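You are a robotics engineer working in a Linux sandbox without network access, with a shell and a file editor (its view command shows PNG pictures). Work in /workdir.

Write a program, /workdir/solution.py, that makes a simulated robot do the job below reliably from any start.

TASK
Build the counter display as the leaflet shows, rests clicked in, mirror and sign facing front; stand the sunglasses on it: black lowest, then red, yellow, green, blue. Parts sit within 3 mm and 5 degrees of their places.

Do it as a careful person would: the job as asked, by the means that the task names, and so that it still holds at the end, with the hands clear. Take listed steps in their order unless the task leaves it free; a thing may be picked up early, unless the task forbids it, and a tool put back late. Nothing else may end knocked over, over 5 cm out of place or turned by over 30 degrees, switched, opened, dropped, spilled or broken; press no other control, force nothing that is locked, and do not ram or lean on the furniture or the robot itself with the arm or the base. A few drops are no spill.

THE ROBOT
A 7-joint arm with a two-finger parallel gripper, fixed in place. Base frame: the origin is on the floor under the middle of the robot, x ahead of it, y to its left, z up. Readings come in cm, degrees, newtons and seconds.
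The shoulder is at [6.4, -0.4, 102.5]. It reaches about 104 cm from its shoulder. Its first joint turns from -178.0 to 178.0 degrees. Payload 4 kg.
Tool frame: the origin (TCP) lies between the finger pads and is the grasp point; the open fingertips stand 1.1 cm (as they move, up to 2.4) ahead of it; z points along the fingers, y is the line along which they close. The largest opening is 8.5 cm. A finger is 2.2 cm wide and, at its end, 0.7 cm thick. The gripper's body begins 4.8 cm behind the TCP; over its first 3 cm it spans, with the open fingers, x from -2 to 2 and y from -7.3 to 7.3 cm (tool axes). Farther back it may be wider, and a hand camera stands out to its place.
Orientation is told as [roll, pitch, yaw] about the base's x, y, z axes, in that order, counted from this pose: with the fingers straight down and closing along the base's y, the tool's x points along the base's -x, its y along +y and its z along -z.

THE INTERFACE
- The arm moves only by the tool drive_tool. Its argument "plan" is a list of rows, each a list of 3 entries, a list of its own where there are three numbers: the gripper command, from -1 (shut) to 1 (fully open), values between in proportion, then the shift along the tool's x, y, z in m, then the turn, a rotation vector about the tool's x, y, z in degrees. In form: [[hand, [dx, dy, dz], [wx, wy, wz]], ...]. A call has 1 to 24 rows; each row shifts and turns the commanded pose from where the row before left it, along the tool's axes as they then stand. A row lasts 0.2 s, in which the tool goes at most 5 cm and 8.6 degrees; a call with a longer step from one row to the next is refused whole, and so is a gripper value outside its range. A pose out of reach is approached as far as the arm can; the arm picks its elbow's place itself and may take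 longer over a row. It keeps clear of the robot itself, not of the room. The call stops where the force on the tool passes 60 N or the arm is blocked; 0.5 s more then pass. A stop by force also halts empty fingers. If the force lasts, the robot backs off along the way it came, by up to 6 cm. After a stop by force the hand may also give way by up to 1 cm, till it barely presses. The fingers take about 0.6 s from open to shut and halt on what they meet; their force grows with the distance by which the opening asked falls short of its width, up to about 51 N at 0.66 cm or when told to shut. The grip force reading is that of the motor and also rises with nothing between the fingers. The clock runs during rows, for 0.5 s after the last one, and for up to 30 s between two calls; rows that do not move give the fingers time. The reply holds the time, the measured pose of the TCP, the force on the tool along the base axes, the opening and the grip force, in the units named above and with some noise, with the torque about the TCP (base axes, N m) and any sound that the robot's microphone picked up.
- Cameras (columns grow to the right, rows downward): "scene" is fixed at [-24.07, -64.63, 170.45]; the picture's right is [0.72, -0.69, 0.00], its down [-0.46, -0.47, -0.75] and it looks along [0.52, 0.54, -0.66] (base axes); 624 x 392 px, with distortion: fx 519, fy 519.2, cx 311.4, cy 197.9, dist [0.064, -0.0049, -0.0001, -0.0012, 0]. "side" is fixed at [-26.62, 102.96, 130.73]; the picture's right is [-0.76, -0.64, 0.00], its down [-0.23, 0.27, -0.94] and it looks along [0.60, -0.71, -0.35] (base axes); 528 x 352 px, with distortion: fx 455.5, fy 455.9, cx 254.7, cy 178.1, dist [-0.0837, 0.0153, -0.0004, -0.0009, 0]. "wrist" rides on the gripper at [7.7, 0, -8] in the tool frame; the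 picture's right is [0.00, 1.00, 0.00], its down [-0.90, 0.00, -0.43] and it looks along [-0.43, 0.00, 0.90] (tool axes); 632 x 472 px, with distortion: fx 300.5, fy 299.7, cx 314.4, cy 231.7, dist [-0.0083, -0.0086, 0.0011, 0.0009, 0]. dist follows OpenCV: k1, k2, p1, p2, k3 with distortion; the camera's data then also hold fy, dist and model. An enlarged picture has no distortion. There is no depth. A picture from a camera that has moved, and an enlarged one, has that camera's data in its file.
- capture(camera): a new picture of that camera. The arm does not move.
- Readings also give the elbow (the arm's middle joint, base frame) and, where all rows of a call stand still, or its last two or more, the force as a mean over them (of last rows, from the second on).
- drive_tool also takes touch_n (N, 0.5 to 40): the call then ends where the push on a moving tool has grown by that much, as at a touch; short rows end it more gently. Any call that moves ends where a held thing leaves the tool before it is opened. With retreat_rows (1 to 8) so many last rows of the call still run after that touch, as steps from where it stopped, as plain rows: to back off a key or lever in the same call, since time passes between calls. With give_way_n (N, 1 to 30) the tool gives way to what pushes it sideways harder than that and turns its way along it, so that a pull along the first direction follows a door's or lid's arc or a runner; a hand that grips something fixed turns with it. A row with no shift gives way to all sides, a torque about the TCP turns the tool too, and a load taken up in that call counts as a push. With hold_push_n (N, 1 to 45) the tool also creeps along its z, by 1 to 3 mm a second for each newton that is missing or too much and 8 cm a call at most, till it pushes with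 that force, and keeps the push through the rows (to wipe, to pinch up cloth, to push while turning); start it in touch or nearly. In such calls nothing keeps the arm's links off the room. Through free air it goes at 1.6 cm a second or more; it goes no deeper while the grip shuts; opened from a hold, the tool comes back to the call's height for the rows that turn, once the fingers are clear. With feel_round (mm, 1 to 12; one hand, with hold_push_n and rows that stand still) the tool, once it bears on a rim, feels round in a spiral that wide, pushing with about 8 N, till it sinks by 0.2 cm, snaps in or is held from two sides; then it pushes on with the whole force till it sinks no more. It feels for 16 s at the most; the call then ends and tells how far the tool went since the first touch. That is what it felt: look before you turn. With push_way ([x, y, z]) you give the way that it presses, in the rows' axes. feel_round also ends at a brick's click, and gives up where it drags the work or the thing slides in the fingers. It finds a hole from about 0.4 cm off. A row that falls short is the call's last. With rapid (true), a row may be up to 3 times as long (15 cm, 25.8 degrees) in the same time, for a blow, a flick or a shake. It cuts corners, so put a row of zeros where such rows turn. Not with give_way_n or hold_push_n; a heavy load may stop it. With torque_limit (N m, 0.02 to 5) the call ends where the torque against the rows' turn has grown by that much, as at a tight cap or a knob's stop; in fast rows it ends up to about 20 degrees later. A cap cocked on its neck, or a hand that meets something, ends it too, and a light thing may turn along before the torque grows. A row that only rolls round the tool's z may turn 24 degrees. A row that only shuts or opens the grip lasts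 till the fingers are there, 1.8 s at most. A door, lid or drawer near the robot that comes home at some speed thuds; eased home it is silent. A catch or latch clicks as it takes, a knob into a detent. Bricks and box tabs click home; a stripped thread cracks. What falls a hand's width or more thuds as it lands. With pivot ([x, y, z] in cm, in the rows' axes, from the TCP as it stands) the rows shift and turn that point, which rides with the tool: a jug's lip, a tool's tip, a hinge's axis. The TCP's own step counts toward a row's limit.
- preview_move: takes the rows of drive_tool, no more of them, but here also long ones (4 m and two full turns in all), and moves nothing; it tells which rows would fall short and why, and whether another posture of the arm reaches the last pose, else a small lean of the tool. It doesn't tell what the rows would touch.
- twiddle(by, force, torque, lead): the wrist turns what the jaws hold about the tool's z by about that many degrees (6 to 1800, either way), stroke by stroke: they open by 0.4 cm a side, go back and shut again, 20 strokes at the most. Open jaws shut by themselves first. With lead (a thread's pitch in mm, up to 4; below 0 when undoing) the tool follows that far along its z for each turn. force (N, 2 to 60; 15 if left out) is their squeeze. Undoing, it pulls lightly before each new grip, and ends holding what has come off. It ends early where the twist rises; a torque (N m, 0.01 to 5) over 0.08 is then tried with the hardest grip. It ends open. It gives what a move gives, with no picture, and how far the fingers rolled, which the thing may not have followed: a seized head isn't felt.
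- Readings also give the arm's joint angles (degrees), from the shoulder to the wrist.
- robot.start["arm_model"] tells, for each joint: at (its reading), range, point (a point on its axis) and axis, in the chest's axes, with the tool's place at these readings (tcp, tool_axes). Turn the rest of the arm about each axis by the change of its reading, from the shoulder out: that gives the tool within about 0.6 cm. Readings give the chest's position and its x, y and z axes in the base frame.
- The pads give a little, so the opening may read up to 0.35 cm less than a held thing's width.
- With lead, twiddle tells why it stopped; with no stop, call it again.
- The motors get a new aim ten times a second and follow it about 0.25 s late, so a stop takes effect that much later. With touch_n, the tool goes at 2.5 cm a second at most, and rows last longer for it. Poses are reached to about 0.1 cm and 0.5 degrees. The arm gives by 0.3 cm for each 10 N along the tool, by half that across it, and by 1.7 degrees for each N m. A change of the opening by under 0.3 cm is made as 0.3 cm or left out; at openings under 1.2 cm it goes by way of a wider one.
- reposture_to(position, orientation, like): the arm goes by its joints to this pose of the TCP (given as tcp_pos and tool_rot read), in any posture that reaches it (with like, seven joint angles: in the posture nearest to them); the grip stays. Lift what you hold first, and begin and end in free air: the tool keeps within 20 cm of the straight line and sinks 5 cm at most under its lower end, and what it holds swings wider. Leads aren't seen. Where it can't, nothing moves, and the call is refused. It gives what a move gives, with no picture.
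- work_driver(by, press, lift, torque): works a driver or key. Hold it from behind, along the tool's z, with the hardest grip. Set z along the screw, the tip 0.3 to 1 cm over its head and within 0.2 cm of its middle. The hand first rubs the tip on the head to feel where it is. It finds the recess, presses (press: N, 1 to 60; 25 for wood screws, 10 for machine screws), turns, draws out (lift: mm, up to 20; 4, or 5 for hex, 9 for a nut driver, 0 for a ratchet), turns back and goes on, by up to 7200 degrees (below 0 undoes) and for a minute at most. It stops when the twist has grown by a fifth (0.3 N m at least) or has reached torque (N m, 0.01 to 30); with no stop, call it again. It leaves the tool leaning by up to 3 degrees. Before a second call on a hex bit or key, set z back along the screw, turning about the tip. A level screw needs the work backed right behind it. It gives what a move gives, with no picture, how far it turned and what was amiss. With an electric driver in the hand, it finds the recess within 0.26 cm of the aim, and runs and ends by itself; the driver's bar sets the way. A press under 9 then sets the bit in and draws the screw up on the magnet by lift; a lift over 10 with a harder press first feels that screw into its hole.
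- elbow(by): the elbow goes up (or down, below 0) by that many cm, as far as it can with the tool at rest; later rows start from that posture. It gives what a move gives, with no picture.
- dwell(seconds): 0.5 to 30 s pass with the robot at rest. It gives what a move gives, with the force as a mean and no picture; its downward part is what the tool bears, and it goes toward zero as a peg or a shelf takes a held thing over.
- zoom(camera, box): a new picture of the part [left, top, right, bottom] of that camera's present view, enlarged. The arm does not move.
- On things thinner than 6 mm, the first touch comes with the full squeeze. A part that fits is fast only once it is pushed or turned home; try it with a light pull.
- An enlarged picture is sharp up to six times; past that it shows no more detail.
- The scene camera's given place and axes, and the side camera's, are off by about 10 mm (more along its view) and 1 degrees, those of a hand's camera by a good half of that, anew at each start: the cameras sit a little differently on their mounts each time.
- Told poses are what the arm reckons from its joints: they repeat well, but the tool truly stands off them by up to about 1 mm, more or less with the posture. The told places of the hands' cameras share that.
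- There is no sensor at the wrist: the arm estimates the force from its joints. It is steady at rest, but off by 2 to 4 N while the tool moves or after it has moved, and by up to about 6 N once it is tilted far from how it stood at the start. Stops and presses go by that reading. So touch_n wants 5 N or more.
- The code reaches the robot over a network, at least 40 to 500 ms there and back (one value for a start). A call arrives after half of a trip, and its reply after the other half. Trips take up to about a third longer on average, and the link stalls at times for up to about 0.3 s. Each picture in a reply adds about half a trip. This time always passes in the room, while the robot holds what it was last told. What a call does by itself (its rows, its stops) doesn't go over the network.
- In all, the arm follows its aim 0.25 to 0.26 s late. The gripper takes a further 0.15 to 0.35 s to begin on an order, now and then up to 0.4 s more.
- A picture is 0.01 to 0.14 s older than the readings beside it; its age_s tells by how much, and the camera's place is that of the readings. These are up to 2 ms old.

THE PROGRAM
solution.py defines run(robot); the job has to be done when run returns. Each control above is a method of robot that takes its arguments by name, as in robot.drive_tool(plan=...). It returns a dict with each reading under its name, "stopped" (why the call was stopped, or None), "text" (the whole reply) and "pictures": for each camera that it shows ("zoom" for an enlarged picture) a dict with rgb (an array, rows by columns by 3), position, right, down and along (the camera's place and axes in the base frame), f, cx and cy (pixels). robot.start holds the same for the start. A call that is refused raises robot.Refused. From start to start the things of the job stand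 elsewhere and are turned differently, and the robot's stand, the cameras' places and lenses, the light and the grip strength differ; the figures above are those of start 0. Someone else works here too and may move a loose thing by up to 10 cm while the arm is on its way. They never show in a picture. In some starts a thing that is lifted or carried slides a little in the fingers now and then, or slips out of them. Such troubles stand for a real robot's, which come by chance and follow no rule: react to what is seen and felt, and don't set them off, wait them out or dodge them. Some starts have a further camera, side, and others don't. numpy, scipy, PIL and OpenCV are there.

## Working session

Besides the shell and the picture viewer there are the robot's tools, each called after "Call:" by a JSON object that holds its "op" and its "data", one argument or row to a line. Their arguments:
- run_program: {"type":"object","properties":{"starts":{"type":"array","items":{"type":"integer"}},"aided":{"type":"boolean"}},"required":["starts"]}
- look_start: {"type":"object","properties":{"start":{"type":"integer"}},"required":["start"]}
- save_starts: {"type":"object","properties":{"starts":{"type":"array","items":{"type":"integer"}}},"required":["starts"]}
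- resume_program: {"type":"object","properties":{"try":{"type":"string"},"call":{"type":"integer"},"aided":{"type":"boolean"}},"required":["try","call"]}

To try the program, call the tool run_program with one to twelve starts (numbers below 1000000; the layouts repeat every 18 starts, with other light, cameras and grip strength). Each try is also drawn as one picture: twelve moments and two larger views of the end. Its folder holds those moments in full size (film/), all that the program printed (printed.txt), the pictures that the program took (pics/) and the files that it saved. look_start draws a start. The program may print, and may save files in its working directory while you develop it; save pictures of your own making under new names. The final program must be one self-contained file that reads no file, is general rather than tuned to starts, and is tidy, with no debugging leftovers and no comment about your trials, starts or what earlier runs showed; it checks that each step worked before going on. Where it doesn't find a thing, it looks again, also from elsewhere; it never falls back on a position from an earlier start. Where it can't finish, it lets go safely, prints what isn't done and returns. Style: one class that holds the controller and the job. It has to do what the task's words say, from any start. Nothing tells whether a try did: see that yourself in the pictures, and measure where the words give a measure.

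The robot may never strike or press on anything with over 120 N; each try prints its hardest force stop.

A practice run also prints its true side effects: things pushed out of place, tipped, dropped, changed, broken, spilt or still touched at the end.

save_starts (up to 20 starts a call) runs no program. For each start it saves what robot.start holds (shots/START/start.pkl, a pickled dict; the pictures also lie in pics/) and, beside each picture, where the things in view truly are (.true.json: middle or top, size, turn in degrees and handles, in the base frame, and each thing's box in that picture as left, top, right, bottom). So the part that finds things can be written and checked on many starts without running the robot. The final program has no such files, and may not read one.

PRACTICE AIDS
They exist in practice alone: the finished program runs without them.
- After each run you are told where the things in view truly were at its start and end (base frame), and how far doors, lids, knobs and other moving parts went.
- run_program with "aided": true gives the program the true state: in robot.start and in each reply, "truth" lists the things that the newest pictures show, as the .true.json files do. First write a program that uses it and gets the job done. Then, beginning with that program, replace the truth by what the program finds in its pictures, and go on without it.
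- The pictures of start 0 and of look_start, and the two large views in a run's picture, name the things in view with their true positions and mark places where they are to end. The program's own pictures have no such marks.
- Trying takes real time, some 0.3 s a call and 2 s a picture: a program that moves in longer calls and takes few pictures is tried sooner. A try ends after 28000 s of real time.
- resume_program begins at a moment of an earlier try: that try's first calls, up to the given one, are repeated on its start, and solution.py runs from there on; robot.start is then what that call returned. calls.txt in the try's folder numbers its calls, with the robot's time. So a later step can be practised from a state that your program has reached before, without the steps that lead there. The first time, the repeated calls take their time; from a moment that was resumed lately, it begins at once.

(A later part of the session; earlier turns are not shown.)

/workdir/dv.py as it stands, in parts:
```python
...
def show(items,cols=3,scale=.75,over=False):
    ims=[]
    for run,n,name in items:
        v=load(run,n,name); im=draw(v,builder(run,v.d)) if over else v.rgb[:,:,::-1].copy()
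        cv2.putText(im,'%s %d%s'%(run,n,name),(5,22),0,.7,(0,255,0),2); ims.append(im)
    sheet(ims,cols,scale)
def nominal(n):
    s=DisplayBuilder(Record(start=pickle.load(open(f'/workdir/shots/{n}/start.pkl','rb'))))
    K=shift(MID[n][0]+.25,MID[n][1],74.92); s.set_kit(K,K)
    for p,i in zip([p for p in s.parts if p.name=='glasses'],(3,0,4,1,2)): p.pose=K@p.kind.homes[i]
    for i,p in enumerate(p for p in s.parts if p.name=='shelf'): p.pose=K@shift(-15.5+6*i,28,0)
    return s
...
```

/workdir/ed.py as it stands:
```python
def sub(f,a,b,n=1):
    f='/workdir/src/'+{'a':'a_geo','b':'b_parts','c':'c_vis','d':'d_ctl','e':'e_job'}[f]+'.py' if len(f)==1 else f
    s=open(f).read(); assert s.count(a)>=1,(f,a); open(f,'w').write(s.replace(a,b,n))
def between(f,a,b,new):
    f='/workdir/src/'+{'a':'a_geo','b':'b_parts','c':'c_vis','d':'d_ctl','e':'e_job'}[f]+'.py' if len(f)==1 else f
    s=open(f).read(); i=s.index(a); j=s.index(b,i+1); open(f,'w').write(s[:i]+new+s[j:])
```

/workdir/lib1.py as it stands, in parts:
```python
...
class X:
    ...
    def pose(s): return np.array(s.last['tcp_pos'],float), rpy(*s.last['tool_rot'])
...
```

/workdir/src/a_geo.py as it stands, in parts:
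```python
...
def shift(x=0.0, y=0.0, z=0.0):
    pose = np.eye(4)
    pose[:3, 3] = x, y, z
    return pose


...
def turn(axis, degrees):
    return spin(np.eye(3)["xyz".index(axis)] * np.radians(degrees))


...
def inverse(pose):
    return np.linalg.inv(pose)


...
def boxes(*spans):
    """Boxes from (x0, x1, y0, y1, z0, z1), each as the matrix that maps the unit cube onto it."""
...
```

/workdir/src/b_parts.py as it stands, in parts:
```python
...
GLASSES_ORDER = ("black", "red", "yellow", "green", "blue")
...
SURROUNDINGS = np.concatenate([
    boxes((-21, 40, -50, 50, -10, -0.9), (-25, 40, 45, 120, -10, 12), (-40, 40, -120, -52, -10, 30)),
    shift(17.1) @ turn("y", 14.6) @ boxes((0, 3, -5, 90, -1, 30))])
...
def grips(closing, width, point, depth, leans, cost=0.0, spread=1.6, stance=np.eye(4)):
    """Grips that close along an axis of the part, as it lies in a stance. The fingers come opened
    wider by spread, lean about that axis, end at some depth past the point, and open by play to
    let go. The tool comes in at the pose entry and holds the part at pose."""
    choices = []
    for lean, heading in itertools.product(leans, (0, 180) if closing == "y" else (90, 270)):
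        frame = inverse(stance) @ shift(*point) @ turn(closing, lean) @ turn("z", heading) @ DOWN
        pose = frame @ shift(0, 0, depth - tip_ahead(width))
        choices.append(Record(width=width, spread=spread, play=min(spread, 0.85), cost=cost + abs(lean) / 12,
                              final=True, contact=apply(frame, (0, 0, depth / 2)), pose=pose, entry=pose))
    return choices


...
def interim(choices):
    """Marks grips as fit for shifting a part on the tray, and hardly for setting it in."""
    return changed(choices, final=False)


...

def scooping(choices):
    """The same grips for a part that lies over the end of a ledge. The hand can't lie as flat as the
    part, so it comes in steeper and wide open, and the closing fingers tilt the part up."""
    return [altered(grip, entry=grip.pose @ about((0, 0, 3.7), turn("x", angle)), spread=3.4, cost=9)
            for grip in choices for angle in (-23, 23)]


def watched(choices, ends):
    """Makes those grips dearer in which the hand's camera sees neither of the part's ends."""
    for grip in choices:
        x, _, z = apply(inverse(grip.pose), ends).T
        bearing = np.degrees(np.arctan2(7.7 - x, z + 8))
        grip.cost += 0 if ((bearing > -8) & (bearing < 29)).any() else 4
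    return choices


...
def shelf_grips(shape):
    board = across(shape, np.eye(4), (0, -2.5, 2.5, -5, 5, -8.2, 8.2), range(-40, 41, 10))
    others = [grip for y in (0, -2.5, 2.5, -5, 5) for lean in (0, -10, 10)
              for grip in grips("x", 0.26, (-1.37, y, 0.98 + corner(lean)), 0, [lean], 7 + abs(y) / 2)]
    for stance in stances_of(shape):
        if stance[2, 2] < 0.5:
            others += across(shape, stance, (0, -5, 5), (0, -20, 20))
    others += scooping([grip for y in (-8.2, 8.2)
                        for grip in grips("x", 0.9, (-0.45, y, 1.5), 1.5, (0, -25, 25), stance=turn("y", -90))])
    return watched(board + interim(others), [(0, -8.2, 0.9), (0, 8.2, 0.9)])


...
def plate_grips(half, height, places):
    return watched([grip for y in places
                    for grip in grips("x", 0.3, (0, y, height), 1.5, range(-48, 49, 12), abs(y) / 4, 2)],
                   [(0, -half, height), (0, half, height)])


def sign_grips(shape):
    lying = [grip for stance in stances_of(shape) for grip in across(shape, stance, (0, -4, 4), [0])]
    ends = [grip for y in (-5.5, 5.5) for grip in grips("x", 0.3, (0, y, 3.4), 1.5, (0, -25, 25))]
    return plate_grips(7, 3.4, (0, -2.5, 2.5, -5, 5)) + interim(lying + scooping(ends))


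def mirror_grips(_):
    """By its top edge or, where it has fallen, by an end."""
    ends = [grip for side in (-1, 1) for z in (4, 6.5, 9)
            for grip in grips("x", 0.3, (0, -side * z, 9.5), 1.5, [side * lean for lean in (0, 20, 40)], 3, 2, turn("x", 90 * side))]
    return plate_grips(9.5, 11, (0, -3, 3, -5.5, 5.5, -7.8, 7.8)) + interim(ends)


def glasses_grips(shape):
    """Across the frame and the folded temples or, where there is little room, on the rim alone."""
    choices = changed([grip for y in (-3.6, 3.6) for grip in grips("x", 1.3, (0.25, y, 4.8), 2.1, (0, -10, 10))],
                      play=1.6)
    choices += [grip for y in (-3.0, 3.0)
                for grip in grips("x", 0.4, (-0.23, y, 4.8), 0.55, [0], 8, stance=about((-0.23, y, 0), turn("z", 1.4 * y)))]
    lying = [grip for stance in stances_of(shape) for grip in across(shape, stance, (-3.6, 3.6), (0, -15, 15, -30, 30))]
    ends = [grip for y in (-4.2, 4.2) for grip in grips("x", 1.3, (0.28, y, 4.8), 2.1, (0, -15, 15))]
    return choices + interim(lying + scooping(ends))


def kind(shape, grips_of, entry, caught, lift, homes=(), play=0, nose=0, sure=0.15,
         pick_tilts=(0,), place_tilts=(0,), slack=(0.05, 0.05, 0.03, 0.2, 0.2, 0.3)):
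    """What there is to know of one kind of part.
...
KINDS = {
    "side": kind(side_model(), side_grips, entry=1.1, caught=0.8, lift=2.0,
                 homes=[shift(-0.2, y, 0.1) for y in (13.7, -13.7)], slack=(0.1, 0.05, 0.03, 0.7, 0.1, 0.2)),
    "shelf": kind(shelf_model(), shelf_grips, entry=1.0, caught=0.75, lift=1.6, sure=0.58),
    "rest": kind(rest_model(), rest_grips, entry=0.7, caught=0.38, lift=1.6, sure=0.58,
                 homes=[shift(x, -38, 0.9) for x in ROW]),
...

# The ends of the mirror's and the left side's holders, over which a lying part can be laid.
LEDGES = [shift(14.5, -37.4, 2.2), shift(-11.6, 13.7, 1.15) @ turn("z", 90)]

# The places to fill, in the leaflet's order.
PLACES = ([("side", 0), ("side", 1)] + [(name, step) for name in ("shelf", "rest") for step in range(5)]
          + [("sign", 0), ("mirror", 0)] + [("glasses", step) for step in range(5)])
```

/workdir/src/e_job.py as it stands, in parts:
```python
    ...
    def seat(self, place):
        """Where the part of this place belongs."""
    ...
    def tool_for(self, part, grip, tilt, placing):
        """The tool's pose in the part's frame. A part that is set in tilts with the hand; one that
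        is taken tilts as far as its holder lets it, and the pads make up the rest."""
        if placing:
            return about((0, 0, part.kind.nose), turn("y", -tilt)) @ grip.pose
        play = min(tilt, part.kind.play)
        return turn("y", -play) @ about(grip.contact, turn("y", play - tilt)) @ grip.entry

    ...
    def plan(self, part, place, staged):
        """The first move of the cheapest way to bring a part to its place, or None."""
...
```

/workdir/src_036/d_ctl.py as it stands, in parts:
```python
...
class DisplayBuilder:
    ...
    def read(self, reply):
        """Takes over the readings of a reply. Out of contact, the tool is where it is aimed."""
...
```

```bash
cd /workdir && export OMP_NUM_THREADS=1 && python -c "
from dv import *
show([('037/0',n,'') for n in (181,182,183)]+[('037/3',n,'') for n in (163,164,165)]+[('037/12',n,'') for n in (129,130,131)],3,.7)
"; ls runs | tail -30
```

```text
029_start8
030_start2
031_start3
032_start18
032_start20
032_start22
032_start24
032_start25
032_start27
032_start28
032_start29
033_start18
034_start19
034_start21
034_start23
034_start25
034_start26
034_start28
034_start30
034_start31
034_start32
034_start33
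034_start34
034_start35
035_start25
036_start36
037_start0
037_start12
037_start3
037_start6
```

View /workdir/v/a.png

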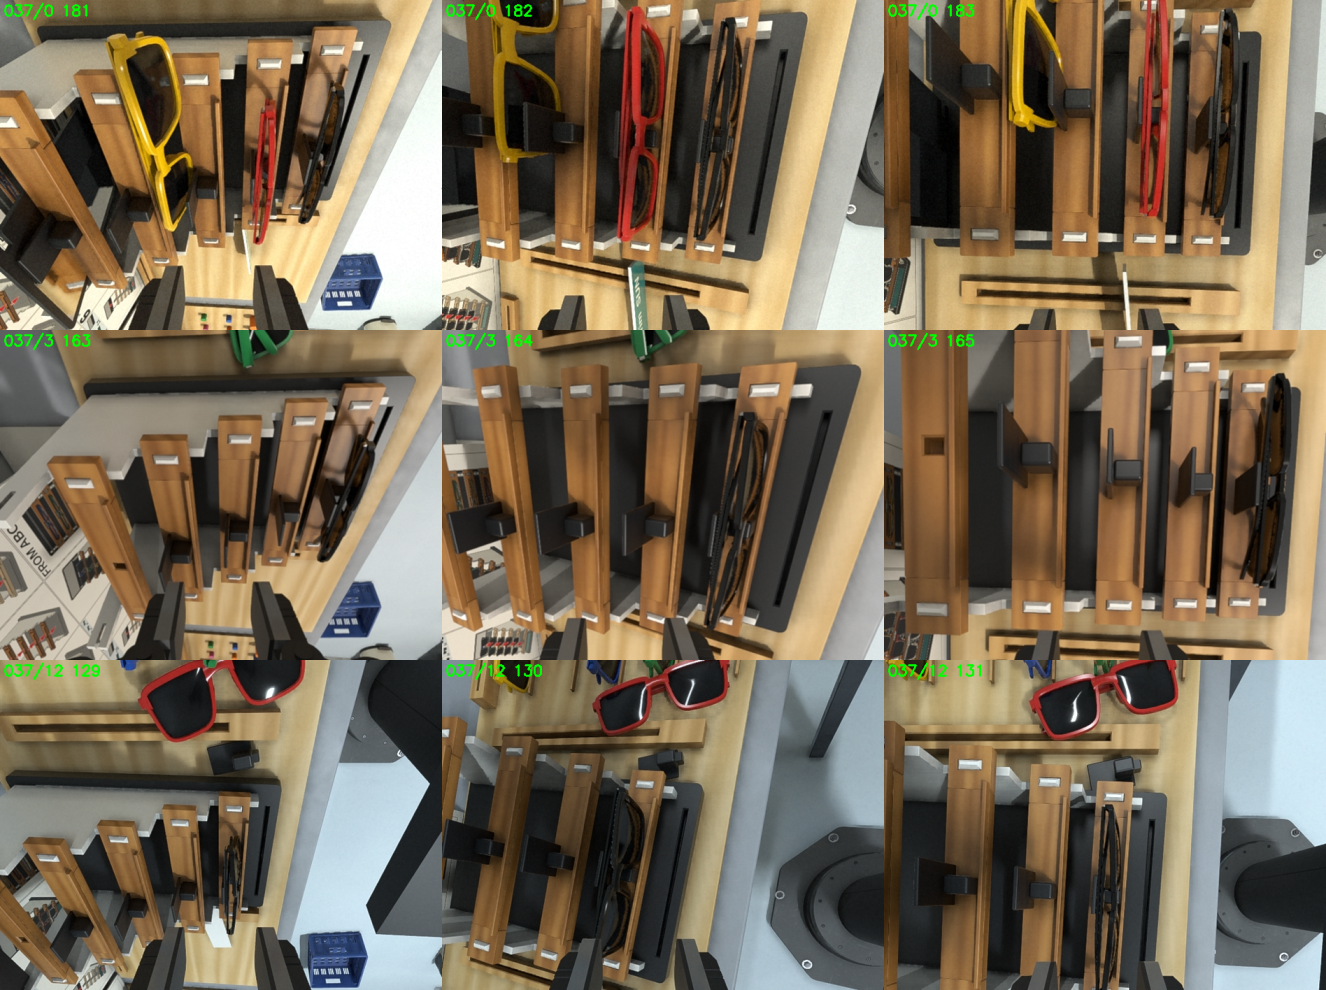

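```bash
cd /workdir && grep -h "stage" runs/03[1-7]*/log.txt | cut -c1-230 | sed 's/MOVE //; s/ cam \[[^]]*\]//' | grep -v " rest " | head -50; echo; grep -c "held False" runs/03[2-7]*/log.txt | grep -v ":0"
```

```text
t742 c479 glasses 2 from [9.25 -25.35 1.26 | 174.0 -82.1 -178.6] grip 4.82396046264615 [-0.39  3.6   2.41] dir [-1.    0.   -0.01] tilts 2 0 cost 37.8 stage [17.20 -37.40 2.72 | -0.0 -89.5 0.0]
t782 c508 glasses 2 from [17.21 -37.31 2.67 | 1.3 -87.4 -0.0] grip 1.3 [ 0.28 -4.2   3.75] dir [ 0.  0. -1.] tilts 2 0 cost 23.1 stage [-15.30 -25.20 0.00 | -0.0 4.0 0.0]
t228 c149 shelf 3 from [-15.47 28.00 -0.04 | -0.1 -0.1 0.0] grip 0.26 [-1.37  0.    0.98] dir [ 0.  0. -1.] tilts 0 0 cost 19.0 stage [-11.60 13.76 1.15 | 0.0 0.0 90.0]
t897 c538 glasses 4 from [-5.42 -25.96 0.20 | 0.3 44.9 -1.8] grip 1.3 [ 0.28 -4.2   3.75] dir [ 0.  0. -1.] tilts 2 0 cost 30.3 stage [-15.30 -25.20 0.00 | 0.0 4.0 0.0]
t94 c32 side 0 from [0.80 12.36 1.87 | 89.8 -0.1 -0.7] grip 6.8 [ 9.6   0.08 12.6 ] dir [ 0.   -0.97 -0.26] tilts 0 0 cost 13.8 stage [1.00 13.70 0.10 | 0.0 0.0 180.0]
t103 c40 side 0 from [0.14 12.32 1.93 | 89.8 0.1 -1.0] grip 6.8 [ 9.6   0.08 12.6 ] dir [ 0.   -0.97 -0.26] tilts 0 0 cost 13.5 stage [1.00 13.70 0.10 | 0.0 0.0 180.0]
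t287 c144 shelf 0 from [-7.71 11.16 -0.02 | 0.0 -0.0 -167.1] grip 3.0 [ 0.   -5.    0.86] dir [ 0.    0.64 -0.77] tilts 0 0 cost 18.2 stage [-8.94 29.00 0.00 | 0.0 0.0 -0.0]
t312 c159 shelf 0 from [-7.86 11.02 0.02 | 0.1 -0.1 12.4] grip 3.0 [0.   5.   0.86] dir [ 0.   -0.64 -0.77] tilts 0 0 cost 18.0 stage [-9.06 29.00 0.00 | 0.0 0.0 180.0]
t337 c174 shelf 0 from [-8.09 11.00 0.04 | 0.1 -0.1 10.7] grip 3.0 [0.   5.   0.86] dir [ 0.   -0.64 -0.77] tilts 0 0 cost 21.2 stage [-9.06 29.00 0.00 | 0.0 0.0 180.0]
t363 c190 shelf 0 from [-8.15 10.99 0.04 | 0.2 -0.0 10.2] grip 3.0 [0.   8.2  0.15] dir [ 0.  0. -1.] tilts 0 0 cost 21.6 stage [-11.60 13.76 1.15 | 0.0 0.0 90.0]
t388 c205 shelf 0 from [-8.11 10.98 0.05 | 0.3 0.0 10.6] grip 3.0 [0.   8.2  0.15] dir [ 0.  0. -1.] tilts 0 0 cost 21.6 stage [-11.60 13.76 1.15 | 0.0 0.0 90.0]
t201 c74 side 1 from [0.71 -12.20 1.92 | -89.8 -0.1 1.3] grip 6.8 [ 9.6  0.2 12.6] dir [ 0.  1. -0.] tilts 0 0 cost 21.8 stage [1.00 -13.70 0.10 | 0.0 0.0 180.0]
t1157 c595 glasses 1 from [-10.09 -14.61 1.71 | 80.1 82.0 10.0] grip 4.7999393187687325 [0.27 3.6  2.33] dir [ 0.94  0.26 -0.2 ] tilts 6 0 cost 36.7 stage [17.13 -37.40 2.40 | 0.0 77.8 180.0]
t813 c474 glasses 1 from [-13.17 -15.26 1.10 | 32.2 73.1 2.4] grip 4.7999393187687325 [0.27 3.6  2.33] dir [ 0.94  0.26 -0.2 ] tilts 2 0 cost 35.3 stage [17.13 -37.40 2.40 | 0.0 77.8 180.0]
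t972 c537 glasses 1 from [20.90 -37.79 0.99 | 154.8 -82.0 -151.7] grip 4.82396046264615 [-0.11 -3.6   2.41] dir [-0.97 -0.26 -0.01] tilts 2 0 cost 39.8 stage [17.20 -37.40 2.72 | 0.0 -89.5 -0.0]
t999 c548 glasses 1 from [20.94 -37.81 0.93 | 157.0 -81.6 -154.4] grip 4.82396046264615 [-0.39 -3.6   2.41] dir [-1.    0.   -0.01] tilts 2 0 cost 51.4 stage [-1.09 30.91 0.52 | -0.0 -89.5 45.0]
t1016 c558 glasses 1 from [20.96 -37.84 0.90 | 158.5 -81.1 -155.7] grip 4.82396046264615 [-0.11 -3.6   2.41] dir [-0.97 -0.26 -0.01] tilts 2 0 cost 40.4 stage [17.20 -37.40 2.72 | 0.0 -89.5 -0.0]
t1027 c567 glasses 1 from [20.97 -37.84 0.88 | 159.0 -81.1 -156.3] grip 4.82396046264615 [-0.39 -3.6   2.41] dir [-1.    0.   -0.01] tilts 2 0 cost 54.1 stage [-1.09 30.91 0.52 | -0.0 -89.5 45.0]
t1039 c576 glasses 1 from [20.99 -37.85 0.87 | 159.9 -80.8 -157.3] grip 4.82396046264615 [-0.39 -3.6   2.41] dir [-1.    0.   -0.01] tilts 2 0 cost 56.3 stage [-1.09 30.91 0.52 | -0.0 -89.5 45.0]
t1051 c585 glasses 1 from [20.99 -37.85 0.85 | 160.9 -80.6 -158.3] grip 4.82396046264615 [-0.39 -3.6   2.41] dir [-1.    0.   -0.01] tilts 2 0 cost 59.9 stage [-1.09 30.91 0.52 | -0.0 -89.5 45.0]
t1065 c595 glasses 1 from [20.98 -37.86 0.84 | 160.9 -80.7 -158.4] grip 4.82396046264615 [-0.39 -3.6   2.41] dir [-1.    0.   -0.01] tilts 2 0 cost 62.3 stage [-1.09 30.91 0.52 | -0.0 -89.5 45.0]
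t1077 c604 glasses 1 from [20.99 -37.85 0.84 | 161.5 -80.6 -159.0] grip 4.82396046264615 [-0.39 -3.6   2.41] dir [-1.    0.   -0.01] tilts 2 0 cost 65.9 stage [-1.09 30.91 0.52 | -0.0 -89.5 45.0]
t1224 c662 glasses 3 from [-2.65 -17.96 1.00 | -44.4 -79.7 -122.5] grip 4.82396046264615 [-0.11 -3.6   2.41] dir [-0.97 -0.26 -0.01] tilts 2 0 cost 38.0 stage [17.20 -37.40 2.72 | 0.0 -89.5 -0.0]
t1273 c694 glasses 3 from [17.35 -37.43 2.63 | -0.7 -87.4 -0.3] grip 1.3 [ 0.28 -4.2   3.75] dir [ 0.  0. -1.] tilts 2 0 cost 23.3 stage [-15.30 -25.20 0.00 | -0.0 4.0 -0.0]
t1383 c748 glasses 3 from [-18.59 -24.44 1.76 | -93.3 -83.3 -95.2] grip 4.82396046264615 [-0.39  3.6   2.41] dir [-1.    0.   -0.01] tilts 2 0 cost 35.6 stage [17.20 -37.40 2.72 | 0.0 -89.5 -0.0]
t1429 c765 glasses 3 from [-18.54 -24.52 1.76 | -97.7 -83.4 -90.8] grip 4.82396046264615 [-0.39  3.6   2.41] dir [-1.    0.   -0.01] tilts 2 0 cost 35.6 stage [17.20 -37.40 2.72 | 0.0 -89.5 -0.0]
t114 c42 side 0 from [0.59 12.32 1.91 | 90.0 -0.1 -0.3] grip 6.8 [ 9.6   0.08 12.6 ] dir [ 0.   -0.97 -0.26] tilts 0 0 cost 13.7 stage [1.00 13.70 0.10 | 0.0 0.0 180.0]
t292 c141 side 0 from [-2.27 15.35 1.93 | 89.9 0.0 1.0] grip 6.8 [ 9.6   0.08 12.6 ] dir [ 0.   -0.97 -0.26] tilts 0 0 cost 13.4 stage [1.00 13.70 0.10 | 0.0 0.0 180.0]
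t355 c170 side 0 from [1.71 13.84 1.91 | -89.8 0.0 -178.5] grip 6.8 [ 9.6  -0.32 12.6 ] dir [ 0.    0.88 -0.47] tilts 0 0 cost 14.3 stage [-0.20 13.70 0.10 | 0.0 0.0 -0.0]
t552 c229 side 0 from [0.51 11.55 1.41 | -88.0 -0.0 4.0] grip 1.6 [-1.   0.2  9.5] dir [ 0.  1. -0.] tilts 0 0 cost 37.9 stage [-0.20 13.70 0.10 | 0.0 0.0 -0.0]

runs/032_start22/log.txt:9
runs/032_start27/log.txt:1
runs/037_start6/log.txt:16
```

View /workdir/start0/pics/000_side.png

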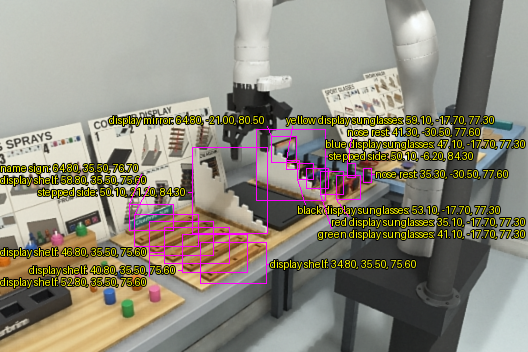

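```bash
cd /workdir && grep -B3 -A2 "held False" runs/032_start22/log.txt | cut -c1-170 | head -60; cat pl.py | head -40; cat t20.py
```

```text
   disp True 0.77 620 [0.04 0.01 0.03 | 0.0 0.0 0.0] TRUE[ 0.14  0.21 -0.11] y-90 t0
   far scene 0.77 1200 [ 0.   -0.1  -0.16]
   far side 0.68 1515 [-0.07 -0.1  -0.13]
   held False 0.21/0.14 0.20/0.17 78 [0.00 -0.00 0.00 | 0.0 0.0 -0.0] slid [-0.52 -0.11 0.10 | 0.5 -15.4 -1.6] TRUE[ 0.13  0.12 -0.05] y-88 t1
   v48 t357 c226 q [ 30  25  13 121 -10  33  -8] w 1.19
   disp True 0.77 623 [0.01 0.01 0.01 | 0.0 0.0 -0.0] TRUE[ 0.14  0.2  -0.12] y-90 t0
--
   v67 t576 c357 q [ -83   76   18  135  -90   96 -150] w 2.81
   far scene 0.68 609 [ 0.1  -0.42  0.09]
   far side 0.69 760 [-0.33 -0.17  0.04]
   held False 0.15/0.09 0.51/0.28 159 [0.00 0.00 0.00 | -0.0 0.0 0.0] slid [-0.20 -0.12 -0.25 | -1.3 -0.9 0.2] 
   v68 t580 c361 q [ -83   78   17  133  -91   96 -150] w 2.81
   far scene 0.70 542 [ 0.1  -0.42  0.08]
   far side 0.68 761 [-0.32 -0.17  0.04]
   held False 0.17/0.08 0.55/0.31 188 [0.00 0.00 0.00 | -0.0 0.0 0.0] slid [-0.20 -0.10 -0.29 | -1.4 -1.9 0.2] 
   v69 t585 c366 q [ -83   79   17  133  -91   96 -149] w 2.81
   far scene 0.70 544 [ 0.1  -0.42  0.08]
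   far side 0.68 761 [-0.32 -0.17  0.04]
   held False 0.16/0.07 0.51/0.30 191 [0.00 0.00 0.00 | -0.0 0.0 0.0] slid [-0.10 -0.10 -0.12 | -1.3 -0.4 0.3] 
   v70 t590 c371 q [ -83   76   18  135  -90   96 -150] w 2.81
   far scene 0.69 639 [ 0.11 -0.42  0.09]
   far side 0.69 760 [-0.34 -0.17  0.04]
   held False 0.16/0.10 0.48/0.28 163 [0.00 0.00 0.00 | -0.0 0.0 0.0] slid [-0.05 -0.09 -0.02 | -1.3 0.2 0.2] 
   v71 t594 c375 q [ -83   78   17  133  -91   96 -150] w 2.81
   far scene 0.70 541 [ 0.1  -0.43  0.08]
   far side 0.68 761 [-0.32 -0.17  0.04]
   held False 0.17/0.07 0.52/0.32 189 [0.00 0.00 0.00 | -0.0 0.0 0.0] slid [-0.13 -0.12 -0.19 | -1.2 -0.8 0.3] 
   v72 t599 c380 q [ -83   79   17  133  -91   96 -150] w 2.81
   far scene 0.70 554 [ 0.09 -0.42  0.08]
   far side 0.68 762 [-0.32 -0.18  0.04]
   held False 0.16/0.08 0.51/0.29 198 [0.00 0.00 0.00 | -0.0 0.0 0.0] slid [-0.09 -0.09 -0.04 | -1.3 -0.3 0.2] 
   v73 t615 c387 q [-22  43  20  92 -23  59 -20] w 2.81
   far scene 0.65 1060 [ 0.06 -0.4   0.09]
--
   v81 t667 c421 q [ -89   68    8  138  -94   79 -154] w 2.81
   far scene 0.70 494 [ 0.08 -0.42  0.06]
   far side 0.64 793 [-0.3  -0.17  0.05]
   held False 0.14/0.05 0.44/0.18 180 [-0.00 -0.00 0.00 | -0.0 0.0 0.0] slid [-0.07 -0.10 -0.06 | -1.1 -0.1 -0.4] 
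   v82 t672 c426 q [ -89   68    8  138  -93   79 -154] w 2.81
   far scene 0.70 500 [ 0.08 -0.42  0.05]
   far side 0.65 793 [-0.3  -0.17  0.05]
   held False 0.14/0.04 0.45/0.18 179 [-0.00 -0.00 0.00 | -0.0 0.0 0.0] slid [-0.04 -0.10 -0.06 | -1.1 -0.1 -0.5] 
   v83 t677 c431 q [ -88   64    9  139  -93   79 -156] w 2.81
   far scene 0.67 583 [ 0.09 -0.42  0.07]
import time
exec(open('/workdir/dv.py').read())
def desc(m):
    g=m.grip; d=g.pose[:3,2]; l=np.degrees(np.arctan2(d[0]+d[1],-d[2]))
    return '%s y%.0f l%.0f c%s t%d/%d $%.0f%s'%(m.part.name[:2],g.contact[1],l,'+-'[int(g.pose[0,0]+g.pose[1,0]<0)],m.pick_tilt,m.place_tilt,m.cost,'' if m.place else '>stage w%.1f'%g.width)
def go(s):
    out=[]
    for place in PLACES:
        if place in s.built: continue
        for _ in range(4):
            m=s.choose(place)
            if not m: out.append('NONE %s'%(place,)); p=[p for p in s.parts if p.name==place[0] and p.place is None and p.colour in(None,GLASSES_ORDER[place[1]])][0]; break
            out.append(desc(m)); p=m.part
            if m.place: break
            p.pose=m.outcome
        p.pose=s.seat(place); p.place=place; s.built[place]=p
    return out
if __name__=='__main__' and 'pl.py' in sys.argv[0]:
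  for n in map(int,sys.argv[1:]):
    t=time.time(); print(n,' | '.join(go(nominal(n))),'%.1fs'%(time.time()-t))
from dv import *
def last_state(run,t):
    fs=sorted(glob.glob(rdir(run)+'/s_*.pkl'),key=lambda f:int(f.split('s_')[-1][:-4])); f=[f for f in fs if int(f.split('s_')[-1][:-4])>=t][0]
    return builder(run,pickle.load(open(f,'rb')))
def why(s,p,n=8):
    ob=s.solids(p); R=[]
    for g in p.kind.grips:
        T=p.pose@g.entry
        if T[2,2]>0: continue
        P=np.array([T,T@shift(0,0,-2)]); B=P[:,None]@hand_boxes(g.width+g.spread)
        R.append((min(clearance(B[:,:4],ob).min()-.03,clearance(B[:,4:],ob).min()-.15),clearance(B[:,:4],ob).min(),clearance(B[:,4:],ob).min(),s.posture(P)[0].min(),g.width,g.contact,T[:3,2]))
    for r in sorted(R,key=lambda r:-r[0])[:n]: print('  fing %.2f body %.2f room %.1f w %.1f'%r[1:5],*r[5:])
if 't20' in sys.argv[0]:
    s=last_state('037/3',600); p=[p for p in s.parts if p.name=='rest' and p.place is None][0]; print(P6(inverse(s.tray.pose)@p.pose)); why(s,p)
```

```bash
cd /workdir && rm -rf src_pre38 && cp -r src src_pre38 && cat > p2.py <<'EOF'
from ed import *
between('b','def scooping','def watched','''def endwise(width, point, leans, cost, spread=2):
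    """Grips on a part's front and back from either end; their leans count from the level upward."""
    x, y, z = point
    return [grip for side in (-1, 1) for grip in grips("x", width, (x, -side * z, y), 1.5, np.multiply(side, leans),
                                                       cost, spread, turn("x", 90 * side))]


''')
sub('b','''    others += scooping([grip for y in (-8.2, 8.2)
                        for grip in grips("x", 0.9, (-0.45, y, 1.5), 1.5, (0, -25, 25), stance=turn("y", -90))])
''','''    others += endwise(3.0, (0, 9.5, 0.85), (0, 20, 40), 3, 1.6)
''')
sub('b','''    ends = [grip for y in (-5.5, 5.5) for grip in grips("x", 0.3, (0, y, 3.4), 1.5, (0, -25, 25))]
    return plate_grips(7, 3.4, (0, -2.5, 2.5, -5, 5)) + interim(lying + scooping(ends))''','''    return plate_grips(7, 3.4, (0, -2.5, 2.5, -5, 5)) + interim(lying + endwise(0.3, (0, 6.6, 2.7), (0, 20, 40), 3))''')
between('b','''    ends = [grip for side in (-1, 1) for z in (4, 6.5, 9)''','''    return plate_grips(9.5''','''    ends = [grip for z in (4, 6.5, 9) for grip in endwise(0.3, (0, 9.5, z), (0, 20, 40), 3)]
''')
sub('b','''    ends = [grip for y in (-4.2, 4.2) for grip in grips("x", 1.3, (0.28, y, 4.8), 2.1, (0, -15, 15))]
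    return choices + interim(lying + scooping(ends))''','''    return choices + interim(lying + endwise(1.05, (0.28, 6.1, 4.0), (0, 20, 40), 3))''')
between('b',"# The ends of the mirror's and","# The places to fill",'''# Places at the tray's front from which a lying part's end reaches past the table's edge.
LEDGES = [shift(-16.2, y, 0) @ turn("z", 90 + slant) for y in (23, 33) for slant in (-25, 0, 25)]

''')
sub('b','''boxes((-21, 40, -50, 50, -10, -0.9), (-25, 40, 45, 120, -10, 12)''','''boxes((-20.5, 40, -50, 50, -10, -0.9), (-21, 40, 45, 120, -10, 12)''')
sub('b',''' The tool comes in at the pose entry and holds the part at pose."""''','''"""''')
sub('b',''', pose=pose, entry=pose))''',''', pose=pose))''')
sub('e','grip.entry','grip.pose')
EOF
python p2.py && sed -i 's/g.entry/g.pose/' t20.py && cat > t23.py <<'EOF'
"""planner chains for fallen parts in every stance"""
exec(open('/workdir/pl.py').read().split("if __name__")[0])
import multiprocessing as mp
def upto(s,place):
    for q in PLACES:
        if q==place: break
        p=[p for p in s.parts if p.name==q[0] and p.place is None and p.colour in(None,GLASSES_ORDER[q[1]])][0]
        p.pose=s.seat(q); p.place=q; s.built[q]=p
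    return [p for p in s.parts if p.name==place[0] and p.place is None and p.colour in(None,GLASSES_ORDER[place[1]])][0]
def chain_of(s,p,place):
    o=[]
    for _ in range(6):
        m=s.plan(p,place,False)
        if not(m and m.grip.final): m=s.plan(p,place,True)
        if not m: return o+['NONE']
        d=m.grip.pose[:3,2]; q=inverse(s.tray.pose)@(m.stage if not m.place else s.seat(place))
        o.append('w%.1f $%.0f%s'%(m.grip.width,m.cost,'' if m.place else '>(%.0f,%.0f)'%tuple(q[:2,3])))
        if m.place: return o
        p.pose=m.outcome
    return o+['LOOP']
def one(a):
    n,place=a; s=nominal(n); p=upto(s,place); R=[]; t=time.time()
    for st in p.kind.stances:
        p.pose=s.tray.pose@shift(2,30,0)@turn('z',10)@st
        R.append('%s %s'%(st[2,:3].round(1),' '.join(chain_of(s,p,place))))
    return '%d %s %.0fs | '%(n,place,time.time()-t)+' | '.join(R)
if __name__=='__main__':
    places=[(a.split(':')[0],int(a.split(':')[1])) for a in sys.argv[2:]]
    with mp.Pool(2) as P:
        for r in P.imap(one,[(int(n),pl) for pl in places for n in sys.argv[1].split(',')]): print(r,flush=True)
EOF
export OMP_NUM_THREADS=1; python -c "
from dv import *
for k in ('sign','glasses','shelf'):
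  for g in KINDS[k].grips[-12:][::2]: print(k,g.contact,g.pose[:3,2])
"; time python t23.py 0,2,6,7,13 sign:0 glasses:1 shelf:4
```

```text
sign [ 0.   -5.85  2.7 ] [ 0.  1. -0.]
sign [ 0.   -5.9   2.44] [ 0.    0.94 -0.34]
sign [ 0.   -6.03  2.22] [ 0.    0.77 -0.64]
sign [0.   5.85 2.7 ] [ 0. -1. -0.]
sign [0.   5.9  2.44] [ 0.   -0.94 -0.34]
sign [0.   6.03 2.22] [ 0.   -0.77 -0.64]
glasses [ 0.28 -5.35  4.  ] [ 0.  1. -0.]
glasses [ 0.28 -5.4   3.74] [ 0.    0.94 -0.34]
glasses [ 0.28 -5.53  3.52] [ 0.    0.77 -0.64]
glasses [0.28 5.35 4.  ] [ 0. -1. -0.]
glasses [0.28 5.4  3.74] [ 0.   -0.94 -0.34]
glasses [0.28 5.53 3.52] [ 0.   -0.77 -0.64]
shelf [ 0.   -8.75  0.85] [ 0.  1. -0.]
shelf [ 0.   -8.8   0.59] [ 0.    0.94 -0.34]
shelf [ 0.   -8.93  0.37] [ 0.    0.77 -0.64]
shelf [0.   8.75 0.85] [ 0. -1. -0.]
shelf [0.   8.8  0.59] [ 0.   -0.94 -0.34]
shelf [0.   8.93 0.37] [ 0.   -0.77 -0.64]
0 ('sign', 0) 5s | [1. 0. 0.] NONE | [-1.  0.  0.] NONE
2 ('sign', 0) 5s | [1. 0. 0.] NONE | [-1.  0.  0.] NONE
6 ('sign', 0) 4s | [1. 0. 0.] NONE | [-1.  0.  0.] NONE
7 ('sign', 0) 4s | [1. 0. 0.] NONE | [-1.  0.  0.] NONE
13 ('sign', 0) 5s | [1. 0. 0.] NONE | [-1.  0.  0.] NONE
0 ('glasses', 1) 4s | [1. 0. 0.] NONE | [-1.   0.   0.2] w4.8 $36>(-15,21) w0.4 $14
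2 ('glasses', 1) 3s | [1. 0. 0.] NONE | [-1.   0.   0.2] w4.8 $36>(-15,21) w0.4 $14
6 ('glasses', 1) 4s | [1. 0. 0.] NONE | [-1.   0.   0.2] w4.8 $36>(-15,21) w1.1 $20>(-15,-25) w1.3 $0
7 ('glasses', 1) 4s | [1. 0. 0.] NONE | [-1.   0.   0.2] w4.8 $36>(-15,21) w1.1 $21>(-15,-25) w1.3 $1
13 ('glasses', 1) 3s | [1. 0. 0.] NONE | [-1.   0.   0.2] w4.8 $34>(-15,21) w0.4 $14
0 ('shelf', 4) 40s | [0. 0. 1.] w3.0 $0 | [-1.  0.  0.] w1.5 $12>(-2,29) w3.0 $0 | [1. 0. 0.] w0.9 $12>(-3,29) w3.0 $0 | [-0.2  0.  -1. ] w3.1 $43>(-16,23) w3.0 $31>(-16,33) w3.0 $0
2 ('shelf', 4) 42s | [0. 0. 1.] w3.0 $0 | [-1.  0.  0.] w1.5 $12>(-2,29) w3.0 $0 | [1. 0. 0.] w0.9 $12>(-3,29) w3.0 $0 | [-0.2  0.  -1. ] w3.1 $43>(-16,23) w3.0 $31>(-16,23) w3.0 $0
6 ('shelf', 4) 36s | [0. 0. 1.] w3.0 $2 | [-1.  0.  0.] w1.5 $14>(-2,29) w3.0 $1 | [1. 0. 0.] w0.9 $14>(-3,29) w3.0 $1 | [-0.2  0.  -1. ] w3.1 $45>(-16,23) w3.0 $31>(-16,23) w3.0 $0
7 ('shelf', 4) 41s | [0. 0. 1.] w3.0 $0 | [-1.  0.  0.] w1.5 $12>(-2,29) w3.0 $0 | [1. 0. 0.] w0.9 $12>(-3,29) w3.0 $0 | [-0.2  0.  -1. ] w3.1 $43>(-16,23) w3.0 $31>(-16,33) w3.0 $0
13 ('shelf', 4) 38s | [0. 0. 1.] w3.0 $1 | [-1.  0.  0.] w1.5 $13>(-2,29) w3.0 $1 | [1. 0. 0.] w0.9 $13>(-3,29) w3.0 $1 | [-0.2  0.  -1. ] w3.1 $44>(-16,23) w3.0 $32>(-16,23) w3.0 $1
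real	2m14.087s
user	3m25.045s
sys	0m2.772s
```

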